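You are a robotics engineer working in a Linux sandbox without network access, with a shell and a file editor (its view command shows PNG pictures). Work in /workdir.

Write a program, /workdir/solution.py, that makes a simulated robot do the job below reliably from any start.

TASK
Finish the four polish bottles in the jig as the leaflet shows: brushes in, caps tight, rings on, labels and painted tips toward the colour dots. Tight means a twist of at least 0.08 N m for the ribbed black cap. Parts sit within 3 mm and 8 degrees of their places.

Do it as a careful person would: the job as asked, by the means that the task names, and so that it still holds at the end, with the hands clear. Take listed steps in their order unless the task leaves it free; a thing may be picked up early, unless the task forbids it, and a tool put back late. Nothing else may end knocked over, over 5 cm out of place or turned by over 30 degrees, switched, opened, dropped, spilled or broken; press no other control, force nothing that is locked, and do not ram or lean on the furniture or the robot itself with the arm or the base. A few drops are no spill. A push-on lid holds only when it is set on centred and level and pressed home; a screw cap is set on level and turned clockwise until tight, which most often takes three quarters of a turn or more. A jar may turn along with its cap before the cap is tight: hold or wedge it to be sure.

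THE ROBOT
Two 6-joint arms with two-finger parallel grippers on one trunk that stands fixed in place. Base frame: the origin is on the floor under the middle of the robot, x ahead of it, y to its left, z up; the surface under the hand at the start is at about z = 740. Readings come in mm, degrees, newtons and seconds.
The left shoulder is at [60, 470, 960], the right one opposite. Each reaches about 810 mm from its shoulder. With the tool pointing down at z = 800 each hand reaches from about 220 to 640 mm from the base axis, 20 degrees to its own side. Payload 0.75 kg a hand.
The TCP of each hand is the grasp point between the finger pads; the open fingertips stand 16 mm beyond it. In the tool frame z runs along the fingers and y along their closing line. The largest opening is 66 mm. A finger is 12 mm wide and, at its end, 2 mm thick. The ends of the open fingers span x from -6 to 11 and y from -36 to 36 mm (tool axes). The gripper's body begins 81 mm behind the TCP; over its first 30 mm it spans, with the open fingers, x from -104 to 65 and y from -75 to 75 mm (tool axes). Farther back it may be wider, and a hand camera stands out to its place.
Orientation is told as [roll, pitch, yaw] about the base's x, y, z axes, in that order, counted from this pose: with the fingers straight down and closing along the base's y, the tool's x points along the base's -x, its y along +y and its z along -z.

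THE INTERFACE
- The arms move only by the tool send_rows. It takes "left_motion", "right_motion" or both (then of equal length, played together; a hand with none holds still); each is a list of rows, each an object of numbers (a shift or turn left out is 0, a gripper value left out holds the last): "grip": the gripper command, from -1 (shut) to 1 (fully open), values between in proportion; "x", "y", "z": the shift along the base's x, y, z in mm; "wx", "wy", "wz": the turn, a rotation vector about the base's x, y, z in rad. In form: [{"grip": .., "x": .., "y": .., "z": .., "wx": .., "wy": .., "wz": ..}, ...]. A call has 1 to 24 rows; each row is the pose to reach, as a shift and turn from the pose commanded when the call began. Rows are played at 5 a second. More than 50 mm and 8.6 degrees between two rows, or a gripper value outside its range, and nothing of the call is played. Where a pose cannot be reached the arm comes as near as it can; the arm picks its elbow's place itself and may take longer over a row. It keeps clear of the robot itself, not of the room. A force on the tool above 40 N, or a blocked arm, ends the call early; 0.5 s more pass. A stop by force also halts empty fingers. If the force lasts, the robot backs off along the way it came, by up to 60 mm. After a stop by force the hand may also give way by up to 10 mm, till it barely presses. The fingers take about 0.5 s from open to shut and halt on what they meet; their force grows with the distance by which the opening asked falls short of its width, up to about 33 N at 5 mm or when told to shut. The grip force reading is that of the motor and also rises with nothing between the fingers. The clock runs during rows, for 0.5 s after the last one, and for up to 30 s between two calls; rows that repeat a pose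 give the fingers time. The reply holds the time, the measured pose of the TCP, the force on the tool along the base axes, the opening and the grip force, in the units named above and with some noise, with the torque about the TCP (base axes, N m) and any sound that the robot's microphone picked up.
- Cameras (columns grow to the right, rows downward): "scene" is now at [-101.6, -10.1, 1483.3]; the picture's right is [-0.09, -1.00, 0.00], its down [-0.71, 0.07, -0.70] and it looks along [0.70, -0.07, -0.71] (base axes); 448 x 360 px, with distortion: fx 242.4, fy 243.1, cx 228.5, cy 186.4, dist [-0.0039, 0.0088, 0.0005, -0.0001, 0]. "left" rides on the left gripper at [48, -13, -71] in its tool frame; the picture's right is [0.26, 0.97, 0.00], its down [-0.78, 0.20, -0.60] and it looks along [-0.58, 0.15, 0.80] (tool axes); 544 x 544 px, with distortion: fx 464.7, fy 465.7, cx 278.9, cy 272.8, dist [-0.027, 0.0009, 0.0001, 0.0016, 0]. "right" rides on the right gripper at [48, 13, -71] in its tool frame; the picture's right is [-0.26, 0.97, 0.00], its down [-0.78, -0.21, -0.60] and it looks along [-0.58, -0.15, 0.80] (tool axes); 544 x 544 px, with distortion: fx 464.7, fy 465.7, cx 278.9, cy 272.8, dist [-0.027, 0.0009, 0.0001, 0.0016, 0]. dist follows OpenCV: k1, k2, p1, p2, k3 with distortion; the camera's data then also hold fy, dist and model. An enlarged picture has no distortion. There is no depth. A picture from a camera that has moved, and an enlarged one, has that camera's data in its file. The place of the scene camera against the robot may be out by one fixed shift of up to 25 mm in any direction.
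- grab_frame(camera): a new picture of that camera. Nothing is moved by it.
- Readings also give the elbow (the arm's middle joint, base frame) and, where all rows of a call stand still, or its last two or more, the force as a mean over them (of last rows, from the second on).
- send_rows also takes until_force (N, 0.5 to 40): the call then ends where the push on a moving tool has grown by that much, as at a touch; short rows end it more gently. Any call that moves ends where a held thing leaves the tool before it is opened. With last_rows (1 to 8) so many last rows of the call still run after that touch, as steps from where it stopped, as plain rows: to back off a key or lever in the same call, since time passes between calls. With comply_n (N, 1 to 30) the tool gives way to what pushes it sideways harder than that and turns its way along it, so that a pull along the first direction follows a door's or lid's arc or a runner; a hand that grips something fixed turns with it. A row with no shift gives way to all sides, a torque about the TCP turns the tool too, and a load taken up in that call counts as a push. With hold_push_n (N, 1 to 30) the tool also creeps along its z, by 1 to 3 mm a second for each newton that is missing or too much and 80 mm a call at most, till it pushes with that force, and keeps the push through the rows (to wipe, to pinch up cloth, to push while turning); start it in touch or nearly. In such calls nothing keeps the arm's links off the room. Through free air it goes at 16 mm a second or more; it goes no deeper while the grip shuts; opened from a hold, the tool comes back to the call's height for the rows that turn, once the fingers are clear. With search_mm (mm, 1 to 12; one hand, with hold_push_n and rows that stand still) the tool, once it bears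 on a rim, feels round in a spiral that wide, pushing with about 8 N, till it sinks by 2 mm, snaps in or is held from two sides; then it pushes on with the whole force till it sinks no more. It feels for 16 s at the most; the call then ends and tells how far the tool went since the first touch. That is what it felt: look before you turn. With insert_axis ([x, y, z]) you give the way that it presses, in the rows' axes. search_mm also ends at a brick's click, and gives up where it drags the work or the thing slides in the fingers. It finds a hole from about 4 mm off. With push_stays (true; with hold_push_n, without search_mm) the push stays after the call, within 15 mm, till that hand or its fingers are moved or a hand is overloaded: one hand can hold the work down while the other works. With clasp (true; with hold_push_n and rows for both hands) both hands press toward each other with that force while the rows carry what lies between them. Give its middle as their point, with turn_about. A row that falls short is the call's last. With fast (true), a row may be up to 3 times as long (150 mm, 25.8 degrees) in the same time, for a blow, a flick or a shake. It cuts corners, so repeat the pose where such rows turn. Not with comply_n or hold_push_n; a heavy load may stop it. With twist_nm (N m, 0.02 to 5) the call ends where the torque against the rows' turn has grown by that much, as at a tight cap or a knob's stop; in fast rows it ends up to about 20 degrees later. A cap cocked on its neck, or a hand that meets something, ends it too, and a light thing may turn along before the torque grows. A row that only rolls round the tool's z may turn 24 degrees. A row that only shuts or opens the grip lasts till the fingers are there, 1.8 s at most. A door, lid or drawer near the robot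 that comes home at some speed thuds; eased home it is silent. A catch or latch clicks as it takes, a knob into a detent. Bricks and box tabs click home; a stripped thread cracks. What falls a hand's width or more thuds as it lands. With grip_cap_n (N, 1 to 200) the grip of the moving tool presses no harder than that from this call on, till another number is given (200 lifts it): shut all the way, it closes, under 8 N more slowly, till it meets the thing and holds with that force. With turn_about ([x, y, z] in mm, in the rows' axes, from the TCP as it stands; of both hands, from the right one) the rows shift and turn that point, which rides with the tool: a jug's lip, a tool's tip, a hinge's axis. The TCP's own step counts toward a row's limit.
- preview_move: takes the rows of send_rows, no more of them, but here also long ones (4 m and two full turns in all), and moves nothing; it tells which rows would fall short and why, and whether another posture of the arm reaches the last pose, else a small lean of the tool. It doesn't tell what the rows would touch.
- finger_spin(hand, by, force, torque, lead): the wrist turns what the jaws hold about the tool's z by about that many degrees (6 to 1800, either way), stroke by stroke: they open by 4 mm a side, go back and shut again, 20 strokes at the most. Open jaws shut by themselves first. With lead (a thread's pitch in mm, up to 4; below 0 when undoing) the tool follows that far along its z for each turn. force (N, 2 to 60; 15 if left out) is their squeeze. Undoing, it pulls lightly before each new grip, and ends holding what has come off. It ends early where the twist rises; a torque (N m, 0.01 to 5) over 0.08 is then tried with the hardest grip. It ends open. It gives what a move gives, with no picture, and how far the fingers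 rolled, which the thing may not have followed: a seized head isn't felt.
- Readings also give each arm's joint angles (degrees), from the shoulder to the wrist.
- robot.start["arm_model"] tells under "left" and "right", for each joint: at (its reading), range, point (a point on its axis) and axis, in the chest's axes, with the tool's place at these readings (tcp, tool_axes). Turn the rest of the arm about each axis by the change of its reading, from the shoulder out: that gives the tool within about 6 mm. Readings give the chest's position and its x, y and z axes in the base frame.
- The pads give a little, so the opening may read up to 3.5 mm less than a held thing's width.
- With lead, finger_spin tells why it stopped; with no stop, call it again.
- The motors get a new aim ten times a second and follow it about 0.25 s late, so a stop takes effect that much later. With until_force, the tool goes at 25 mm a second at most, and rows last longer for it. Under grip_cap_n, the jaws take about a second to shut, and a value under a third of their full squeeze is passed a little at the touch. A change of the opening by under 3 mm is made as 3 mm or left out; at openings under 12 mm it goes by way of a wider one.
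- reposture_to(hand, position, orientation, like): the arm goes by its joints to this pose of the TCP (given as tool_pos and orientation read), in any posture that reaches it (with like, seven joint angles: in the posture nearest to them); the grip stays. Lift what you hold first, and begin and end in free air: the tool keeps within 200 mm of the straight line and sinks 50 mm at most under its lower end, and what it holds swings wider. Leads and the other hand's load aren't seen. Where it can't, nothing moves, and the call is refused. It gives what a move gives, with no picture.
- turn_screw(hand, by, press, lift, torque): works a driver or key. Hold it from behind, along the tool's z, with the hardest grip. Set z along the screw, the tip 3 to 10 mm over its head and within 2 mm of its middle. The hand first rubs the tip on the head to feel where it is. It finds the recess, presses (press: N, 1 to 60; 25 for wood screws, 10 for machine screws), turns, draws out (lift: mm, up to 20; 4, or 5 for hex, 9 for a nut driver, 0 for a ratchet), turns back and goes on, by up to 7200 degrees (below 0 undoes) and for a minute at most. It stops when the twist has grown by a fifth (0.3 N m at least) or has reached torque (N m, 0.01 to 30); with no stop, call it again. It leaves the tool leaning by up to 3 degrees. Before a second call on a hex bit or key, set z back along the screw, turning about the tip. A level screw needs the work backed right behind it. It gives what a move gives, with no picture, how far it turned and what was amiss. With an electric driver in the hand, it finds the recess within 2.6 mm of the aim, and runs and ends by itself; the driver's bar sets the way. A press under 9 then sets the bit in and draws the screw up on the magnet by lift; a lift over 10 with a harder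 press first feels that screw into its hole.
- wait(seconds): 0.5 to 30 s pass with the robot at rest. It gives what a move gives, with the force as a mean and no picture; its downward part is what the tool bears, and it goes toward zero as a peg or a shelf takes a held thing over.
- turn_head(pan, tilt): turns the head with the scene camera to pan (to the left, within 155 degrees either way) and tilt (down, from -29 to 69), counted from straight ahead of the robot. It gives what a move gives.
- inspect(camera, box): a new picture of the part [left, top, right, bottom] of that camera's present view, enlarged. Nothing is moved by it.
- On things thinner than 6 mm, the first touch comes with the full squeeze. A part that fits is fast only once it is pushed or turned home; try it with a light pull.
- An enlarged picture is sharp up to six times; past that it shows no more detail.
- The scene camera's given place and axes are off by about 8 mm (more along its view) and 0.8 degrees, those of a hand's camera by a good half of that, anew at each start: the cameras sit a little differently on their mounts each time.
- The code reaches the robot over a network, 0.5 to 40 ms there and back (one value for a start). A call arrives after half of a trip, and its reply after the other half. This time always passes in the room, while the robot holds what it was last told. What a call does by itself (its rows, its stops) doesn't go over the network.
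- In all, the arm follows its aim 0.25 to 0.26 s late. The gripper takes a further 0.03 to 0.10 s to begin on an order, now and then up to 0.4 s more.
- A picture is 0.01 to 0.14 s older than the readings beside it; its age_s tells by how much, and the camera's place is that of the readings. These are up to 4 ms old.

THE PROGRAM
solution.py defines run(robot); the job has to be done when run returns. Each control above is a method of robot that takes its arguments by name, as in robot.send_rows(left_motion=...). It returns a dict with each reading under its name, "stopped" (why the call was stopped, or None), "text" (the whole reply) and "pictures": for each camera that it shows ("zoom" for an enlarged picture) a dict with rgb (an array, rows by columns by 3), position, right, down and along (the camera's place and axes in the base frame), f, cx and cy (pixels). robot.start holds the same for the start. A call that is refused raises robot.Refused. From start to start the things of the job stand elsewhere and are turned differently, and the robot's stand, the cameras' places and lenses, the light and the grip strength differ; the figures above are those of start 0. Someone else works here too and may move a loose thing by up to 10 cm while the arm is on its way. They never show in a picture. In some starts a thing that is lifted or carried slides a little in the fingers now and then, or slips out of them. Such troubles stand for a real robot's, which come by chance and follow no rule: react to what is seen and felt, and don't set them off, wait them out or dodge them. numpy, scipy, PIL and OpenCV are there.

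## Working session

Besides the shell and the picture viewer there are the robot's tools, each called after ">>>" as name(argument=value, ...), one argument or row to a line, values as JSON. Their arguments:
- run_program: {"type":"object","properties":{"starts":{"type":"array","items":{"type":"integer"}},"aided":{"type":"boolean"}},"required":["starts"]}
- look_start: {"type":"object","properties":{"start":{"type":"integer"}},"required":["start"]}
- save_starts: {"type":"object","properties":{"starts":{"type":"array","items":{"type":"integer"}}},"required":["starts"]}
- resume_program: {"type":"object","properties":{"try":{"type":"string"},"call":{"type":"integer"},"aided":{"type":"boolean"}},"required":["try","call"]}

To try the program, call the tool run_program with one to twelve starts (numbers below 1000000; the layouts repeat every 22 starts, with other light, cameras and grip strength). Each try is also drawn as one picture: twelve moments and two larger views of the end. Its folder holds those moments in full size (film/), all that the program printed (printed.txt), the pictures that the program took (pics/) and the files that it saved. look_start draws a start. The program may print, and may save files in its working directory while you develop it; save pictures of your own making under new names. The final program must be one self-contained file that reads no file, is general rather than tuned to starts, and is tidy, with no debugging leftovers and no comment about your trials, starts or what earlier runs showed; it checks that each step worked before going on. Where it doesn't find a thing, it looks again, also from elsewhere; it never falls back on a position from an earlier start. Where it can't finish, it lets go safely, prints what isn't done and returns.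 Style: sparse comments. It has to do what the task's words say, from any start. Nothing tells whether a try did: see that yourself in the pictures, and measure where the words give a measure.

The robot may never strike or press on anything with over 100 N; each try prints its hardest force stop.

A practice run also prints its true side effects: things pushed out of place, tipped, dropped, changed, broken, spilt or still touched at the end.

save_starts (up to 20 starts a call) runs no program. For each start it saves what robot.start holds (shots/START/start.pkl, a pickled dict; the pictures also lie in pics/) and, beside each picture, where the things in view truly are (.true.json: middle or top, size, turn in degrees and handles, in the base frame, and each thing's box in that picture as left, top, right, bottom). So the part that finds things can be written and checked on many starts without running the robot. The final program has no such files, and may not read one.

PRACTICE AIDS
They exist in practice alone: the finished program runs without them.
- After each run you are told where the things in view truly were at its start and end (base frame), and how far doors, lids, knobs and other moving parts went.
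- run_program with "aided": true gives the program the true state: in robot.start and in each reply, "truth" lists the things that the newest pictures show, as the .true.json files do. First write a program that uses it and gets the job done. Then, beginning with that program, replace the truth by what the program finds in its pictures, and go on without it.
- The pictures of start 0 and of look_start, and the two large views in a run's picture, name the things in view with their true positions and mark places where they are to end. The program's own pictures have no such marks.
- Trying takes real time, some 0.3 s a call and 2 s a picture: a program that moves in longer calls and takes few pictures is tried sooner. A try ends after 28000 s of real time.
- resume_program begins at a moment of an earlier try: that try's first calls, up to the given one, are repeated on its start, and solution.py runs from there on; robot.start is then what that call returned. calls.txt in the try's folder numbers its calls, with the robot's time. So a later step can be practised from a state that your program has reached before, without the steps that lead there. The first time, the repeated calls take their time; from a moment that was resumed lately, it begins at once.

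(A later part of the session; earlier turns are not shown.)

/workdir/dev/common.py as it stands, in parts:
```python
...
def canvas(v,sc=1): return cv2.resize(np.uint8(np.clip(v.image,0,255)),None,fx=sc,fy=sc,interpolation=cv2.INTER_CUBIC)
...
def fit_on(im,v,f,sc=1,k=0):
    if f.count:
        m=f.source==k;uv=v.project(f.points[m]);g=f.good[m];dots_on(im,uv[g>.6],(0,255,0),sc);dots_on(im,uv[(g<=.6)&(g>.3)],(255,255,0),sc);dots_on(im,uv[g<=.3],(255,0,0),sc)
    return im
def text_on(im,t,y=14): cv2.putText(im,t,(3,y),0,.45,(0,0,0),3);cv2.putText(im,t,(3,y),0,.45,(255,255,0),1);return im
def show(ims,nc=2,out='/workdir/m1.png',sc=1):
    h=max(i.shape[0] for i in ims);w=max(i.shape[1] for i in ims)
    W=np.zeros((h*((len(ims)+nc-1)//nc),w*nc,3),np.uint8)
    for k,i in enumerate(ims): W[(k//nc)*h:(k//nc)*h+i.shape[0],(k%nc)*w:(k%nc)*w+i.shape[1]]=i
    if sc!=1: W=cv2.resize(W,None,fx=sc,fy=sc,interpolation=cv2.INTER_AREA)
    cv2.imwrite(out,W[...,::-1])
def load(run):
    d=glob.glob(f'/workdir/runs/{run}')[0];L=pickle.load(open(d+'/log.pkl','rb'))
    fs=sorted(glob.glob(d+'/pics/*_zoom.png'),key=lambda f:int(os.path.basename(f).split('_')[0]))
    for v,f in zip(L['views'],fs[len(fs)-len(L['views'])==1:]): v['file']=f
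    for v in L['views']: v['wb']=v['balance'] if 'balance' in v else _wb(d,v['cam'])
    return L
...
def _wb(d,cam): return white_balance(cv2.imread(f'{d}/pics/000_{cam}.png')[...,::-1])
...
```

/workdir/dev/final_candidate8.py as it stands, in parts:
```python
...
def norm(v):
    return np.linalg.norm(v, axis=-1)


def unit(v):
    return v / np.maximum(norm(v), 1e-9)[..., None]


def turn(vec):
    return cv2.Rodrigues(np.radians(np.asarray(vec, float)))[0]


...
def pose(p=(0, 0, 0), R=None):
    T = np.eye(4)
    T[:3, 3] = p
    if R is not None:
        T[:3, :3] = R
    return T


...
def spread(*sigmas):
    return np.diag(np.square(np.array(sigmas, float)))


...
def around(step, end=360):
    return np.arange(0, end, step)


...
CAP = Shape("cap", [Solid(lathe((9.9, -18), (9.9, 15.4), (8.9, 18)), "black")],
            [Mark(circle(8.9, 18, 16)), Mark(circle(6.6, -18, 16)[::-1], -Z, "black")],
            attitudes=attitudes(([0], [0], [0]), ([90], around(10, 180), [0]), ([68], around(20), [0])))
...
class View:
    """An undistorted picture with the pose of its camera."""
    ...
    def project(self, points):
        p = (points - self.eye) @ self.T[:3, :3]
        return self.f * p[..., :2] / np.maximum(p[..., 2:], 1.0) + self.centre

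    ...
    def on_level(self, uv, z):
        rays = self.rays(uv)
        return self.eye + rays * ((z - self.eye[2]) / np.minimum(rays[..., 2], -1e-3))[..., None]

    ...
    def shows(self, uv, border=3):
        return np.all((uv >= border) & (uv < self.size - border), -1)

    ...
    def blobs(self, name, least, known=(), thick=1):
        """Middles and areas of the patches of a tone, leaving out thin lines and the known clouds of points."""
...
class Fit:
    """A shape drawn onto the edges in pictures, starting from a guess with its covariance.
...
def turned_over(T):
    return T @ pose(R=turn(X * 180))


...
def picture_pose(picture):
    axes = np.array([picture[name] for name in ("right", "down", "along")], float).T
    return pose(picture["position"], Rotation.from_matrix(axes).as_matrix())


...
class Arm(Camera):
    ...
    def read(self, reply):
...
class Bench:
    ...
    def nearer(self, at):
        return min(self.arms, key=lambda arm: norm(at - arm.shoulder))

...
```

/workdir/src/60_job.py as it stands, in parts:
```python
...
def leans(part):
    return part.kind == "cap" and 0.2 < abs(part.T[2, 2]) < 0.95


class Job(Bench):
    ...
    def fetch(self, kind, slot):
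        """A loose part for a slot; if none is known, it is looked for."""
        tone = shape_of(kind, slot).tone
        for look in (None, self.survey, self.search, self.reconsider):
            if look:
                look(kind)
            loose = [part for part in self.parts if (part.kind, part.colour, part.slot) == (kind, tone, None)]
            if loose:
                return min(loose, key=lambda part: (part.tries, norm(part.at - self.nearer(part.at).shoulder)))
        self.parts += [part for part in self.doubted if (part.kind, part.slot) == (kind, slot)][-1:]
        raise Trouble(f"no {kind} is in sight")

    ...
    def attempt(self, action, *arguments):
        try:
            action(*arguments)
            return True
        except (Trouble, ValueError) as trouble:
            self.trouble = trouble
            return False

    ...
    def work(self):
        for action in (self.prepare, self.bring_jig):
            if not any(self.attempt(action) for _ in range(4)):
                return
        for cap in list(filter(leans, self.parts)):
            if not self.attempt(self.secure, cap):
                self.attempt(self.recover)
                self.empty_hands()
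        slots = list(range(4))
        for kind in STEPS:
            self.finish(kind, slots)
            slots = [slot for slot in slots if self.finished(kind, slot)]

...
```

View /workdir/m1.png

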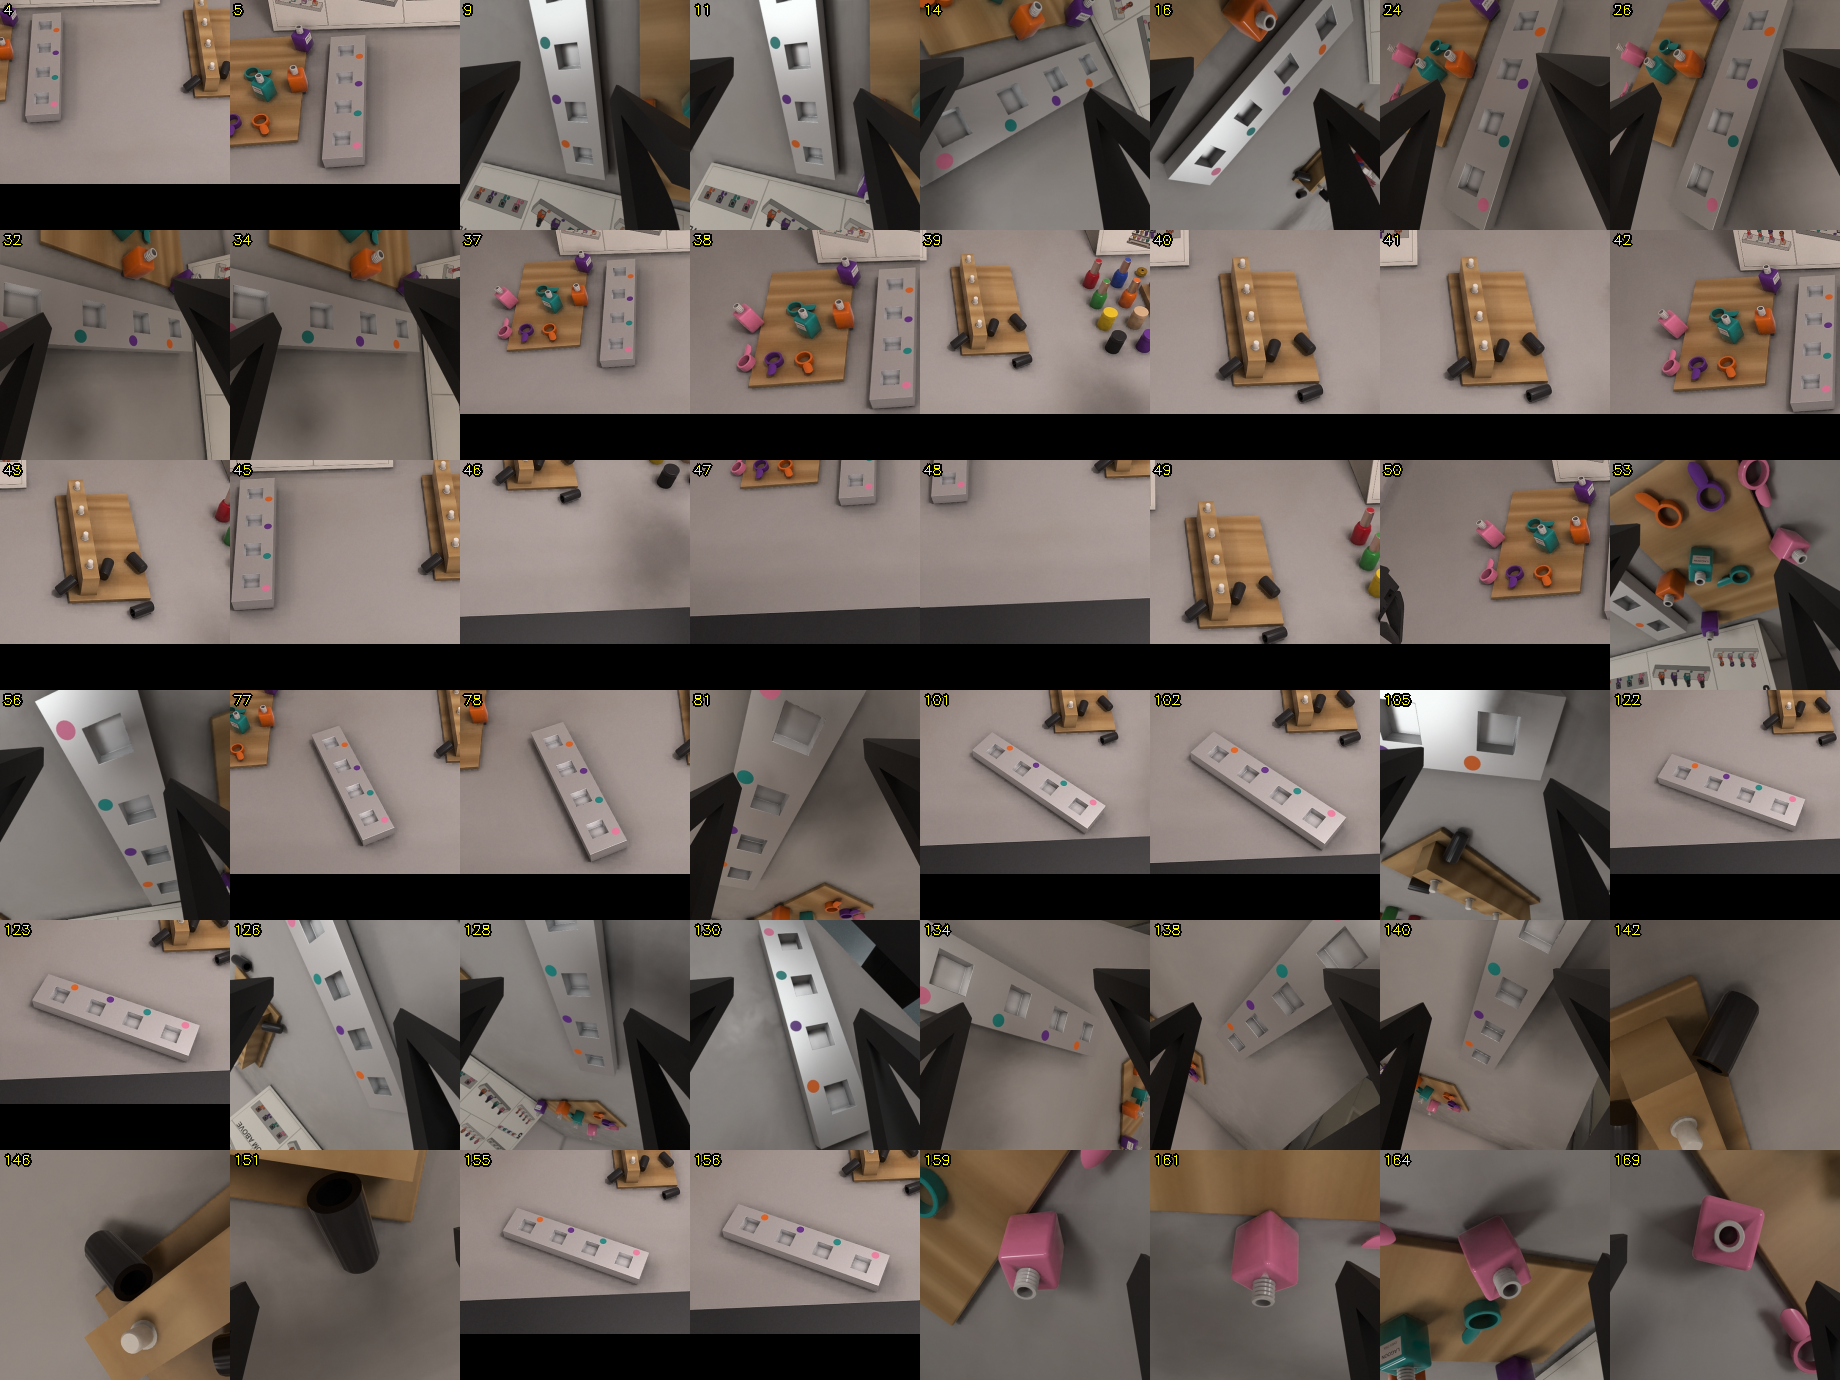

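```bash
cd /workdir && cat > dev/scenes2.py <<'E'
from common import *
d=glob.glob(f'/workdir/runs/{sys.argv[1]}')[0]
fs=sorted(glob.glob(d+'/pics/*_zoom.png'),key=lambda f:int(os.path.basename(f).split('_')[0]))
ims=[]
for f in fs:
    n=int(os.path.basename(f).split('_')[0]); j=json.load(open(f[:-3]+'json'))
    T=picture_pose(j); im=cv2.imread(f)[...,::-1]; v=View(im,j['f'],(j['cx'],j['cy']),T)
    if n>=151 and n<1500 and (v.shows(v.project(np.array([518,-121,757.])),20) or v.shows(v.project(np.array([676,41,757.])),20)):
        s=230/max(im.shape[:2]); im=cv2.resize(im,None,fx=s,fy=s,interpolation=cv2.INTER_AREA)
        ims.append(text_on(im,str(n)))
print(len(ims)); show(ims[:40],8)
E
python3 dev/scenes2.py 080_start2592; sed -n 138,152p runs/080_start2592/calls.txt
```

```text
85
138 267.8 s send_rows
139 267.9 s inspect
140 269.2 s send_rows
141 270.3 s send_rows
142 272.1 s send_rows
143 273.8 s send_rows
144 275.6 s send_rows
145 277.1 s send_rows
146 278.9 s send_rows
147 284.1 s send_rows
148 284.2 s inspect
149 286.0 s send_rows
150 287.8 s send_rows
151 289.5 s send_rows
152 290.5 s send_rows
```

View /workdir/m1.png

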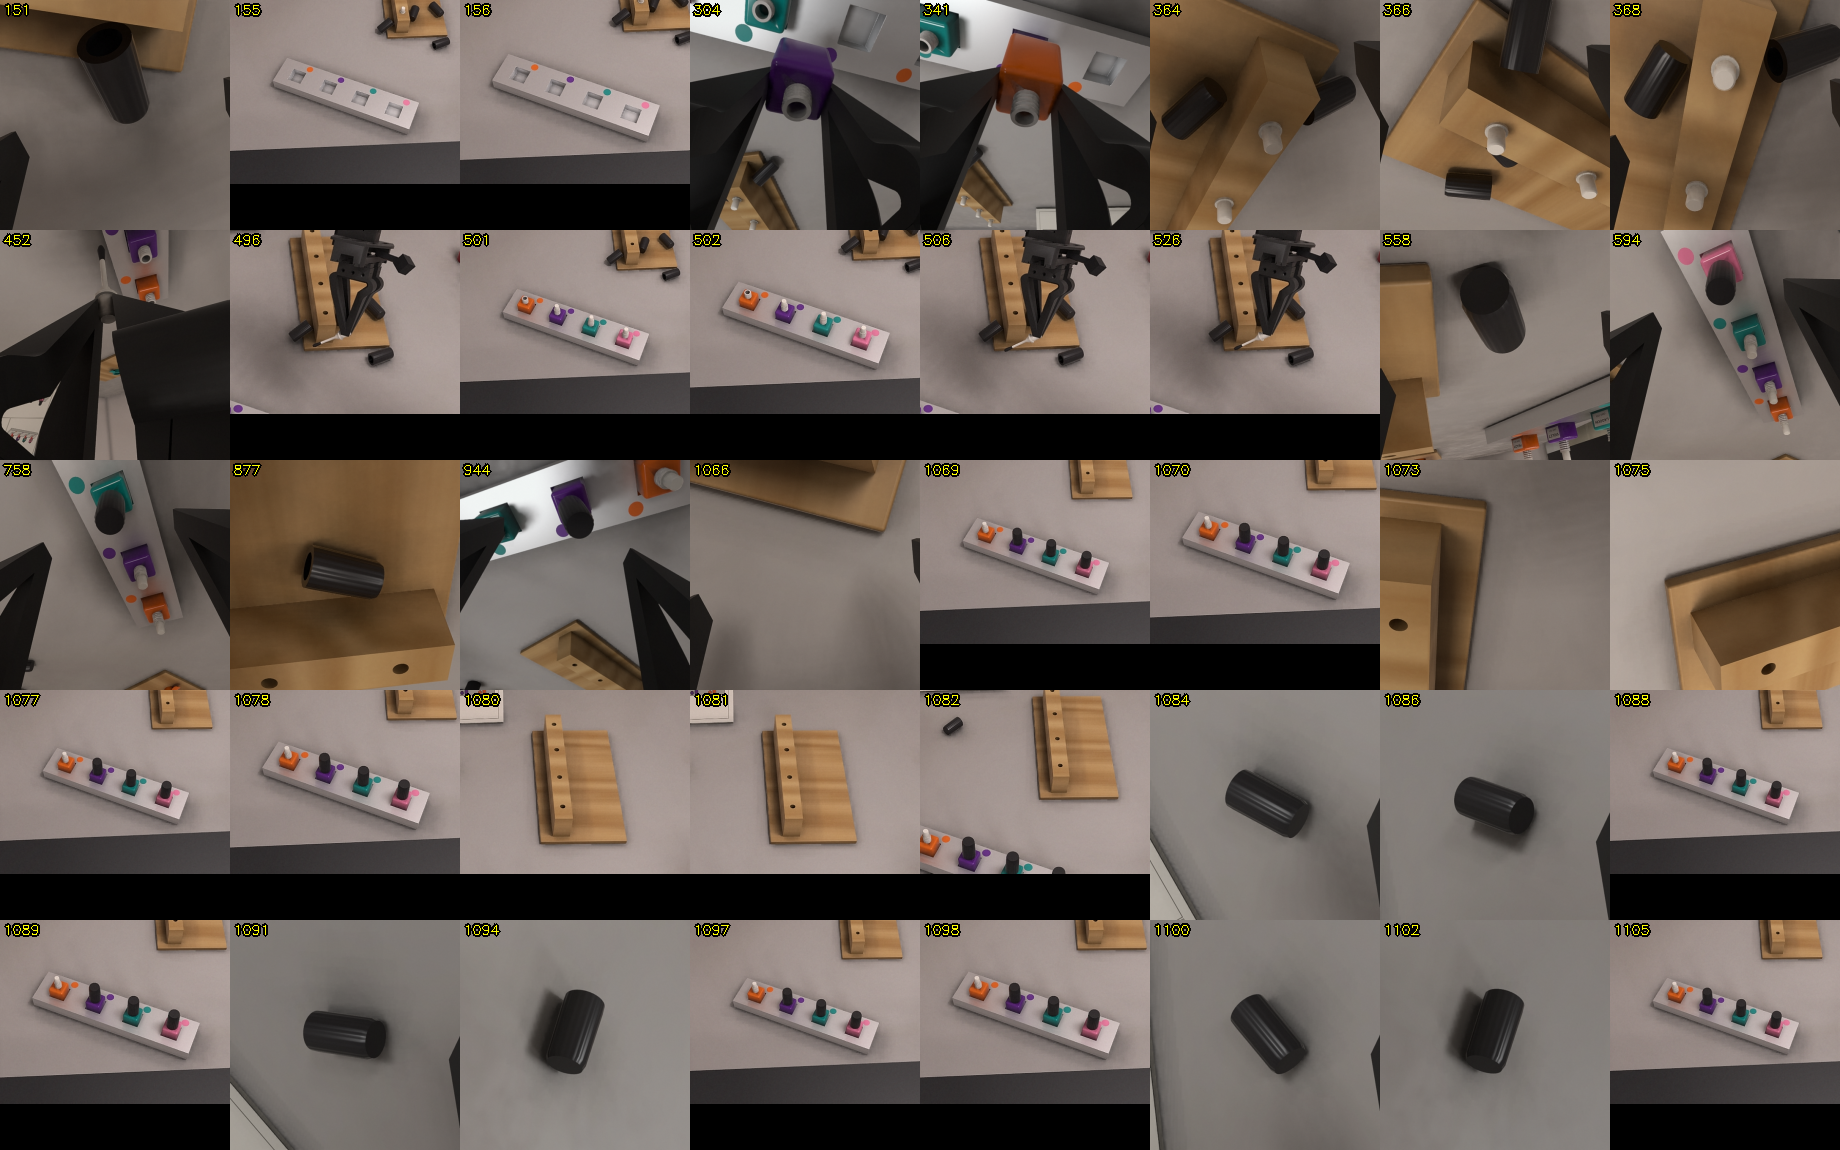

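```bash
cd /workdir && cat > dev/t18k.py <<'E'
from common import *
from common import _wb
d='runs/080_start2592'
def V(n):
    j=json.load(open(f'{d}/pics/{n}_zoom.json'))
    return View(cv2.imread(f'{d}/pics/{n}_zoom.png')[...,::-1]*_wb(d,'right'),j['f'],(j['cx'],j['cy']),picture_pose(j),[],1.5)
ims=[]
for n in (142,146,151):
    v=V(n); uv,area=v.blobs('black',500,(),15); k=np.argmin(norm(uv-v.size/2)); at=v.on_level(uv[k],757)
    fits=[]
    for tilt in (60,75):
        for az in around(20):
            R=turn(Z*az)@turn(Y*tilt)
            for T in (pose(at,R),turned_over(pose(at,R))):
                f=Fit([v],CAP,T,spread(8,8,8,15,15,15),(),6); fits.append(f)
    fits.sort(key=lambda f:-f.score); f=fits[0]
    g=Fit([v],CAP,turned_over(f.T),spread(5,5,2.5,4,4,5),(),2.5)
    print(n,round(f.score,2),f.count,f.T[:3,3],f.T[:3,2],'flipped',round(g.score,2), 'view-axis',abs(unit(v.eye-f.T[:3,3])@f.T[:3,2]))
    ims.append(fit_on(canvas(v),v,f))
show(ims,3)
E
python3 dev/t18k.py; sed -n 148,156p runs/080_start2592/calls.txt
```

```text
142 0.87 90 [ 509.51 -129.73  748.25] [-0.33  0.81 -0.48] flipped 0.72 view-axis 0.2871280825670176
146 0.5 73 [ 515.51 -114.69  760.99] [0.04 0.99 0.15] flipped 0.46 view-axis 0.058476638035386753
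151 0.76 92 [ 522.36 -130.09  755.89] [-0.31  0.81 -0.5 ] flipped 0.46 view-axis 0.6711688449219186
148 284.2 s inspect
149 286.0 s send_rows
150 287.8 s send_rows
151 289.5 s send_rows
152 290.5 s send_rows
153 291.4 s send_rows
154 292.4 s send_rows
155 293.9 s send_rows
156 295.9 s send_rows
```

View /workdir/m1.png

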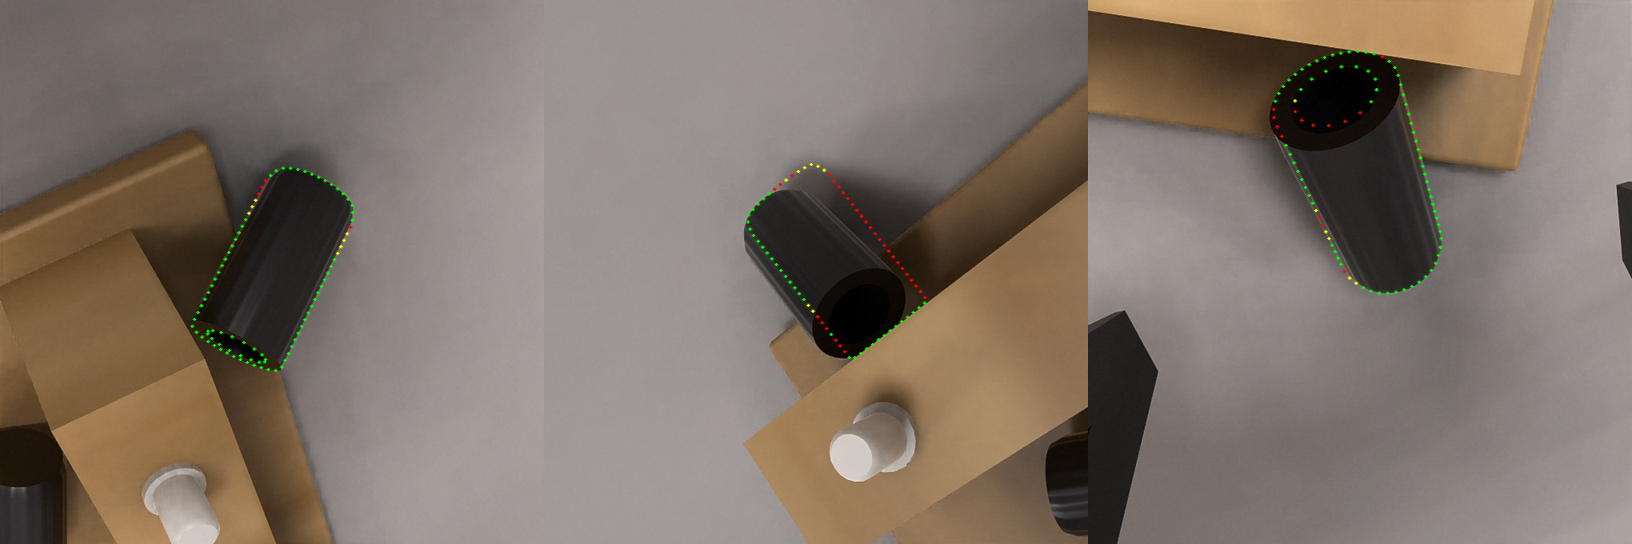

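```bash
cd /workdir && python3 - <<'E'
p='src/60_job.py'; s=open(p).read()
old='''        for cap in list(filter(leans, self.parts)):
            if not self.attempt(self.secure, cap):
'''
new='''        for cap in 3 * list(filter(leans, self.parts)):
            if cap in self.parts and leans(cap) and not self.attempt(self.secure, cap):
'''
assert old in s; s=s.replace(old,new)
old='''                return min(loose, key=lambda part: (part.tries, norm(part.at - self.nearer(part.at).shoulder)))
'''
new='''                return min(loose, key=lambda part: (part.tries, not leans(part),
                                                    norm(part.at - self.nearer(part.at).shoulder)))
'''
assert old in s; s=s.replace(old,new)
open(p,'w').write(s)
E
python3 build.py && awk 'length>120' solution.py; diff dev/final_candidate8.py solution.py; cp solution.py dev/final_candidate9.py; grep -n "open(\|pickle\|truth\|imwrite\|time.sleep" solution.py; grep -c "print(" solution.py
```

```text
2640 lines
2524c2524,2525
<                 return min(loose, key=lambda part: (part.tries, norm(part.at - self.nearer(part.at).shoulder)))
---
>                 return min(loose, key=lambda part: (part.tries, not leans(part),
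>                                                     norm(part.at - self.nearer(part.at).shoulder)))
2612,2613c2613,2614
<         for cap in list(filter(leans, self.parts)):
<             if not self.attempt(self.secure, cap):
---
>         for cap in 3 * list(filter(leans, self.parts)):
>             if cap in self.parts and leans(cap) and not self.attempt(self.secure, cap):
1
```

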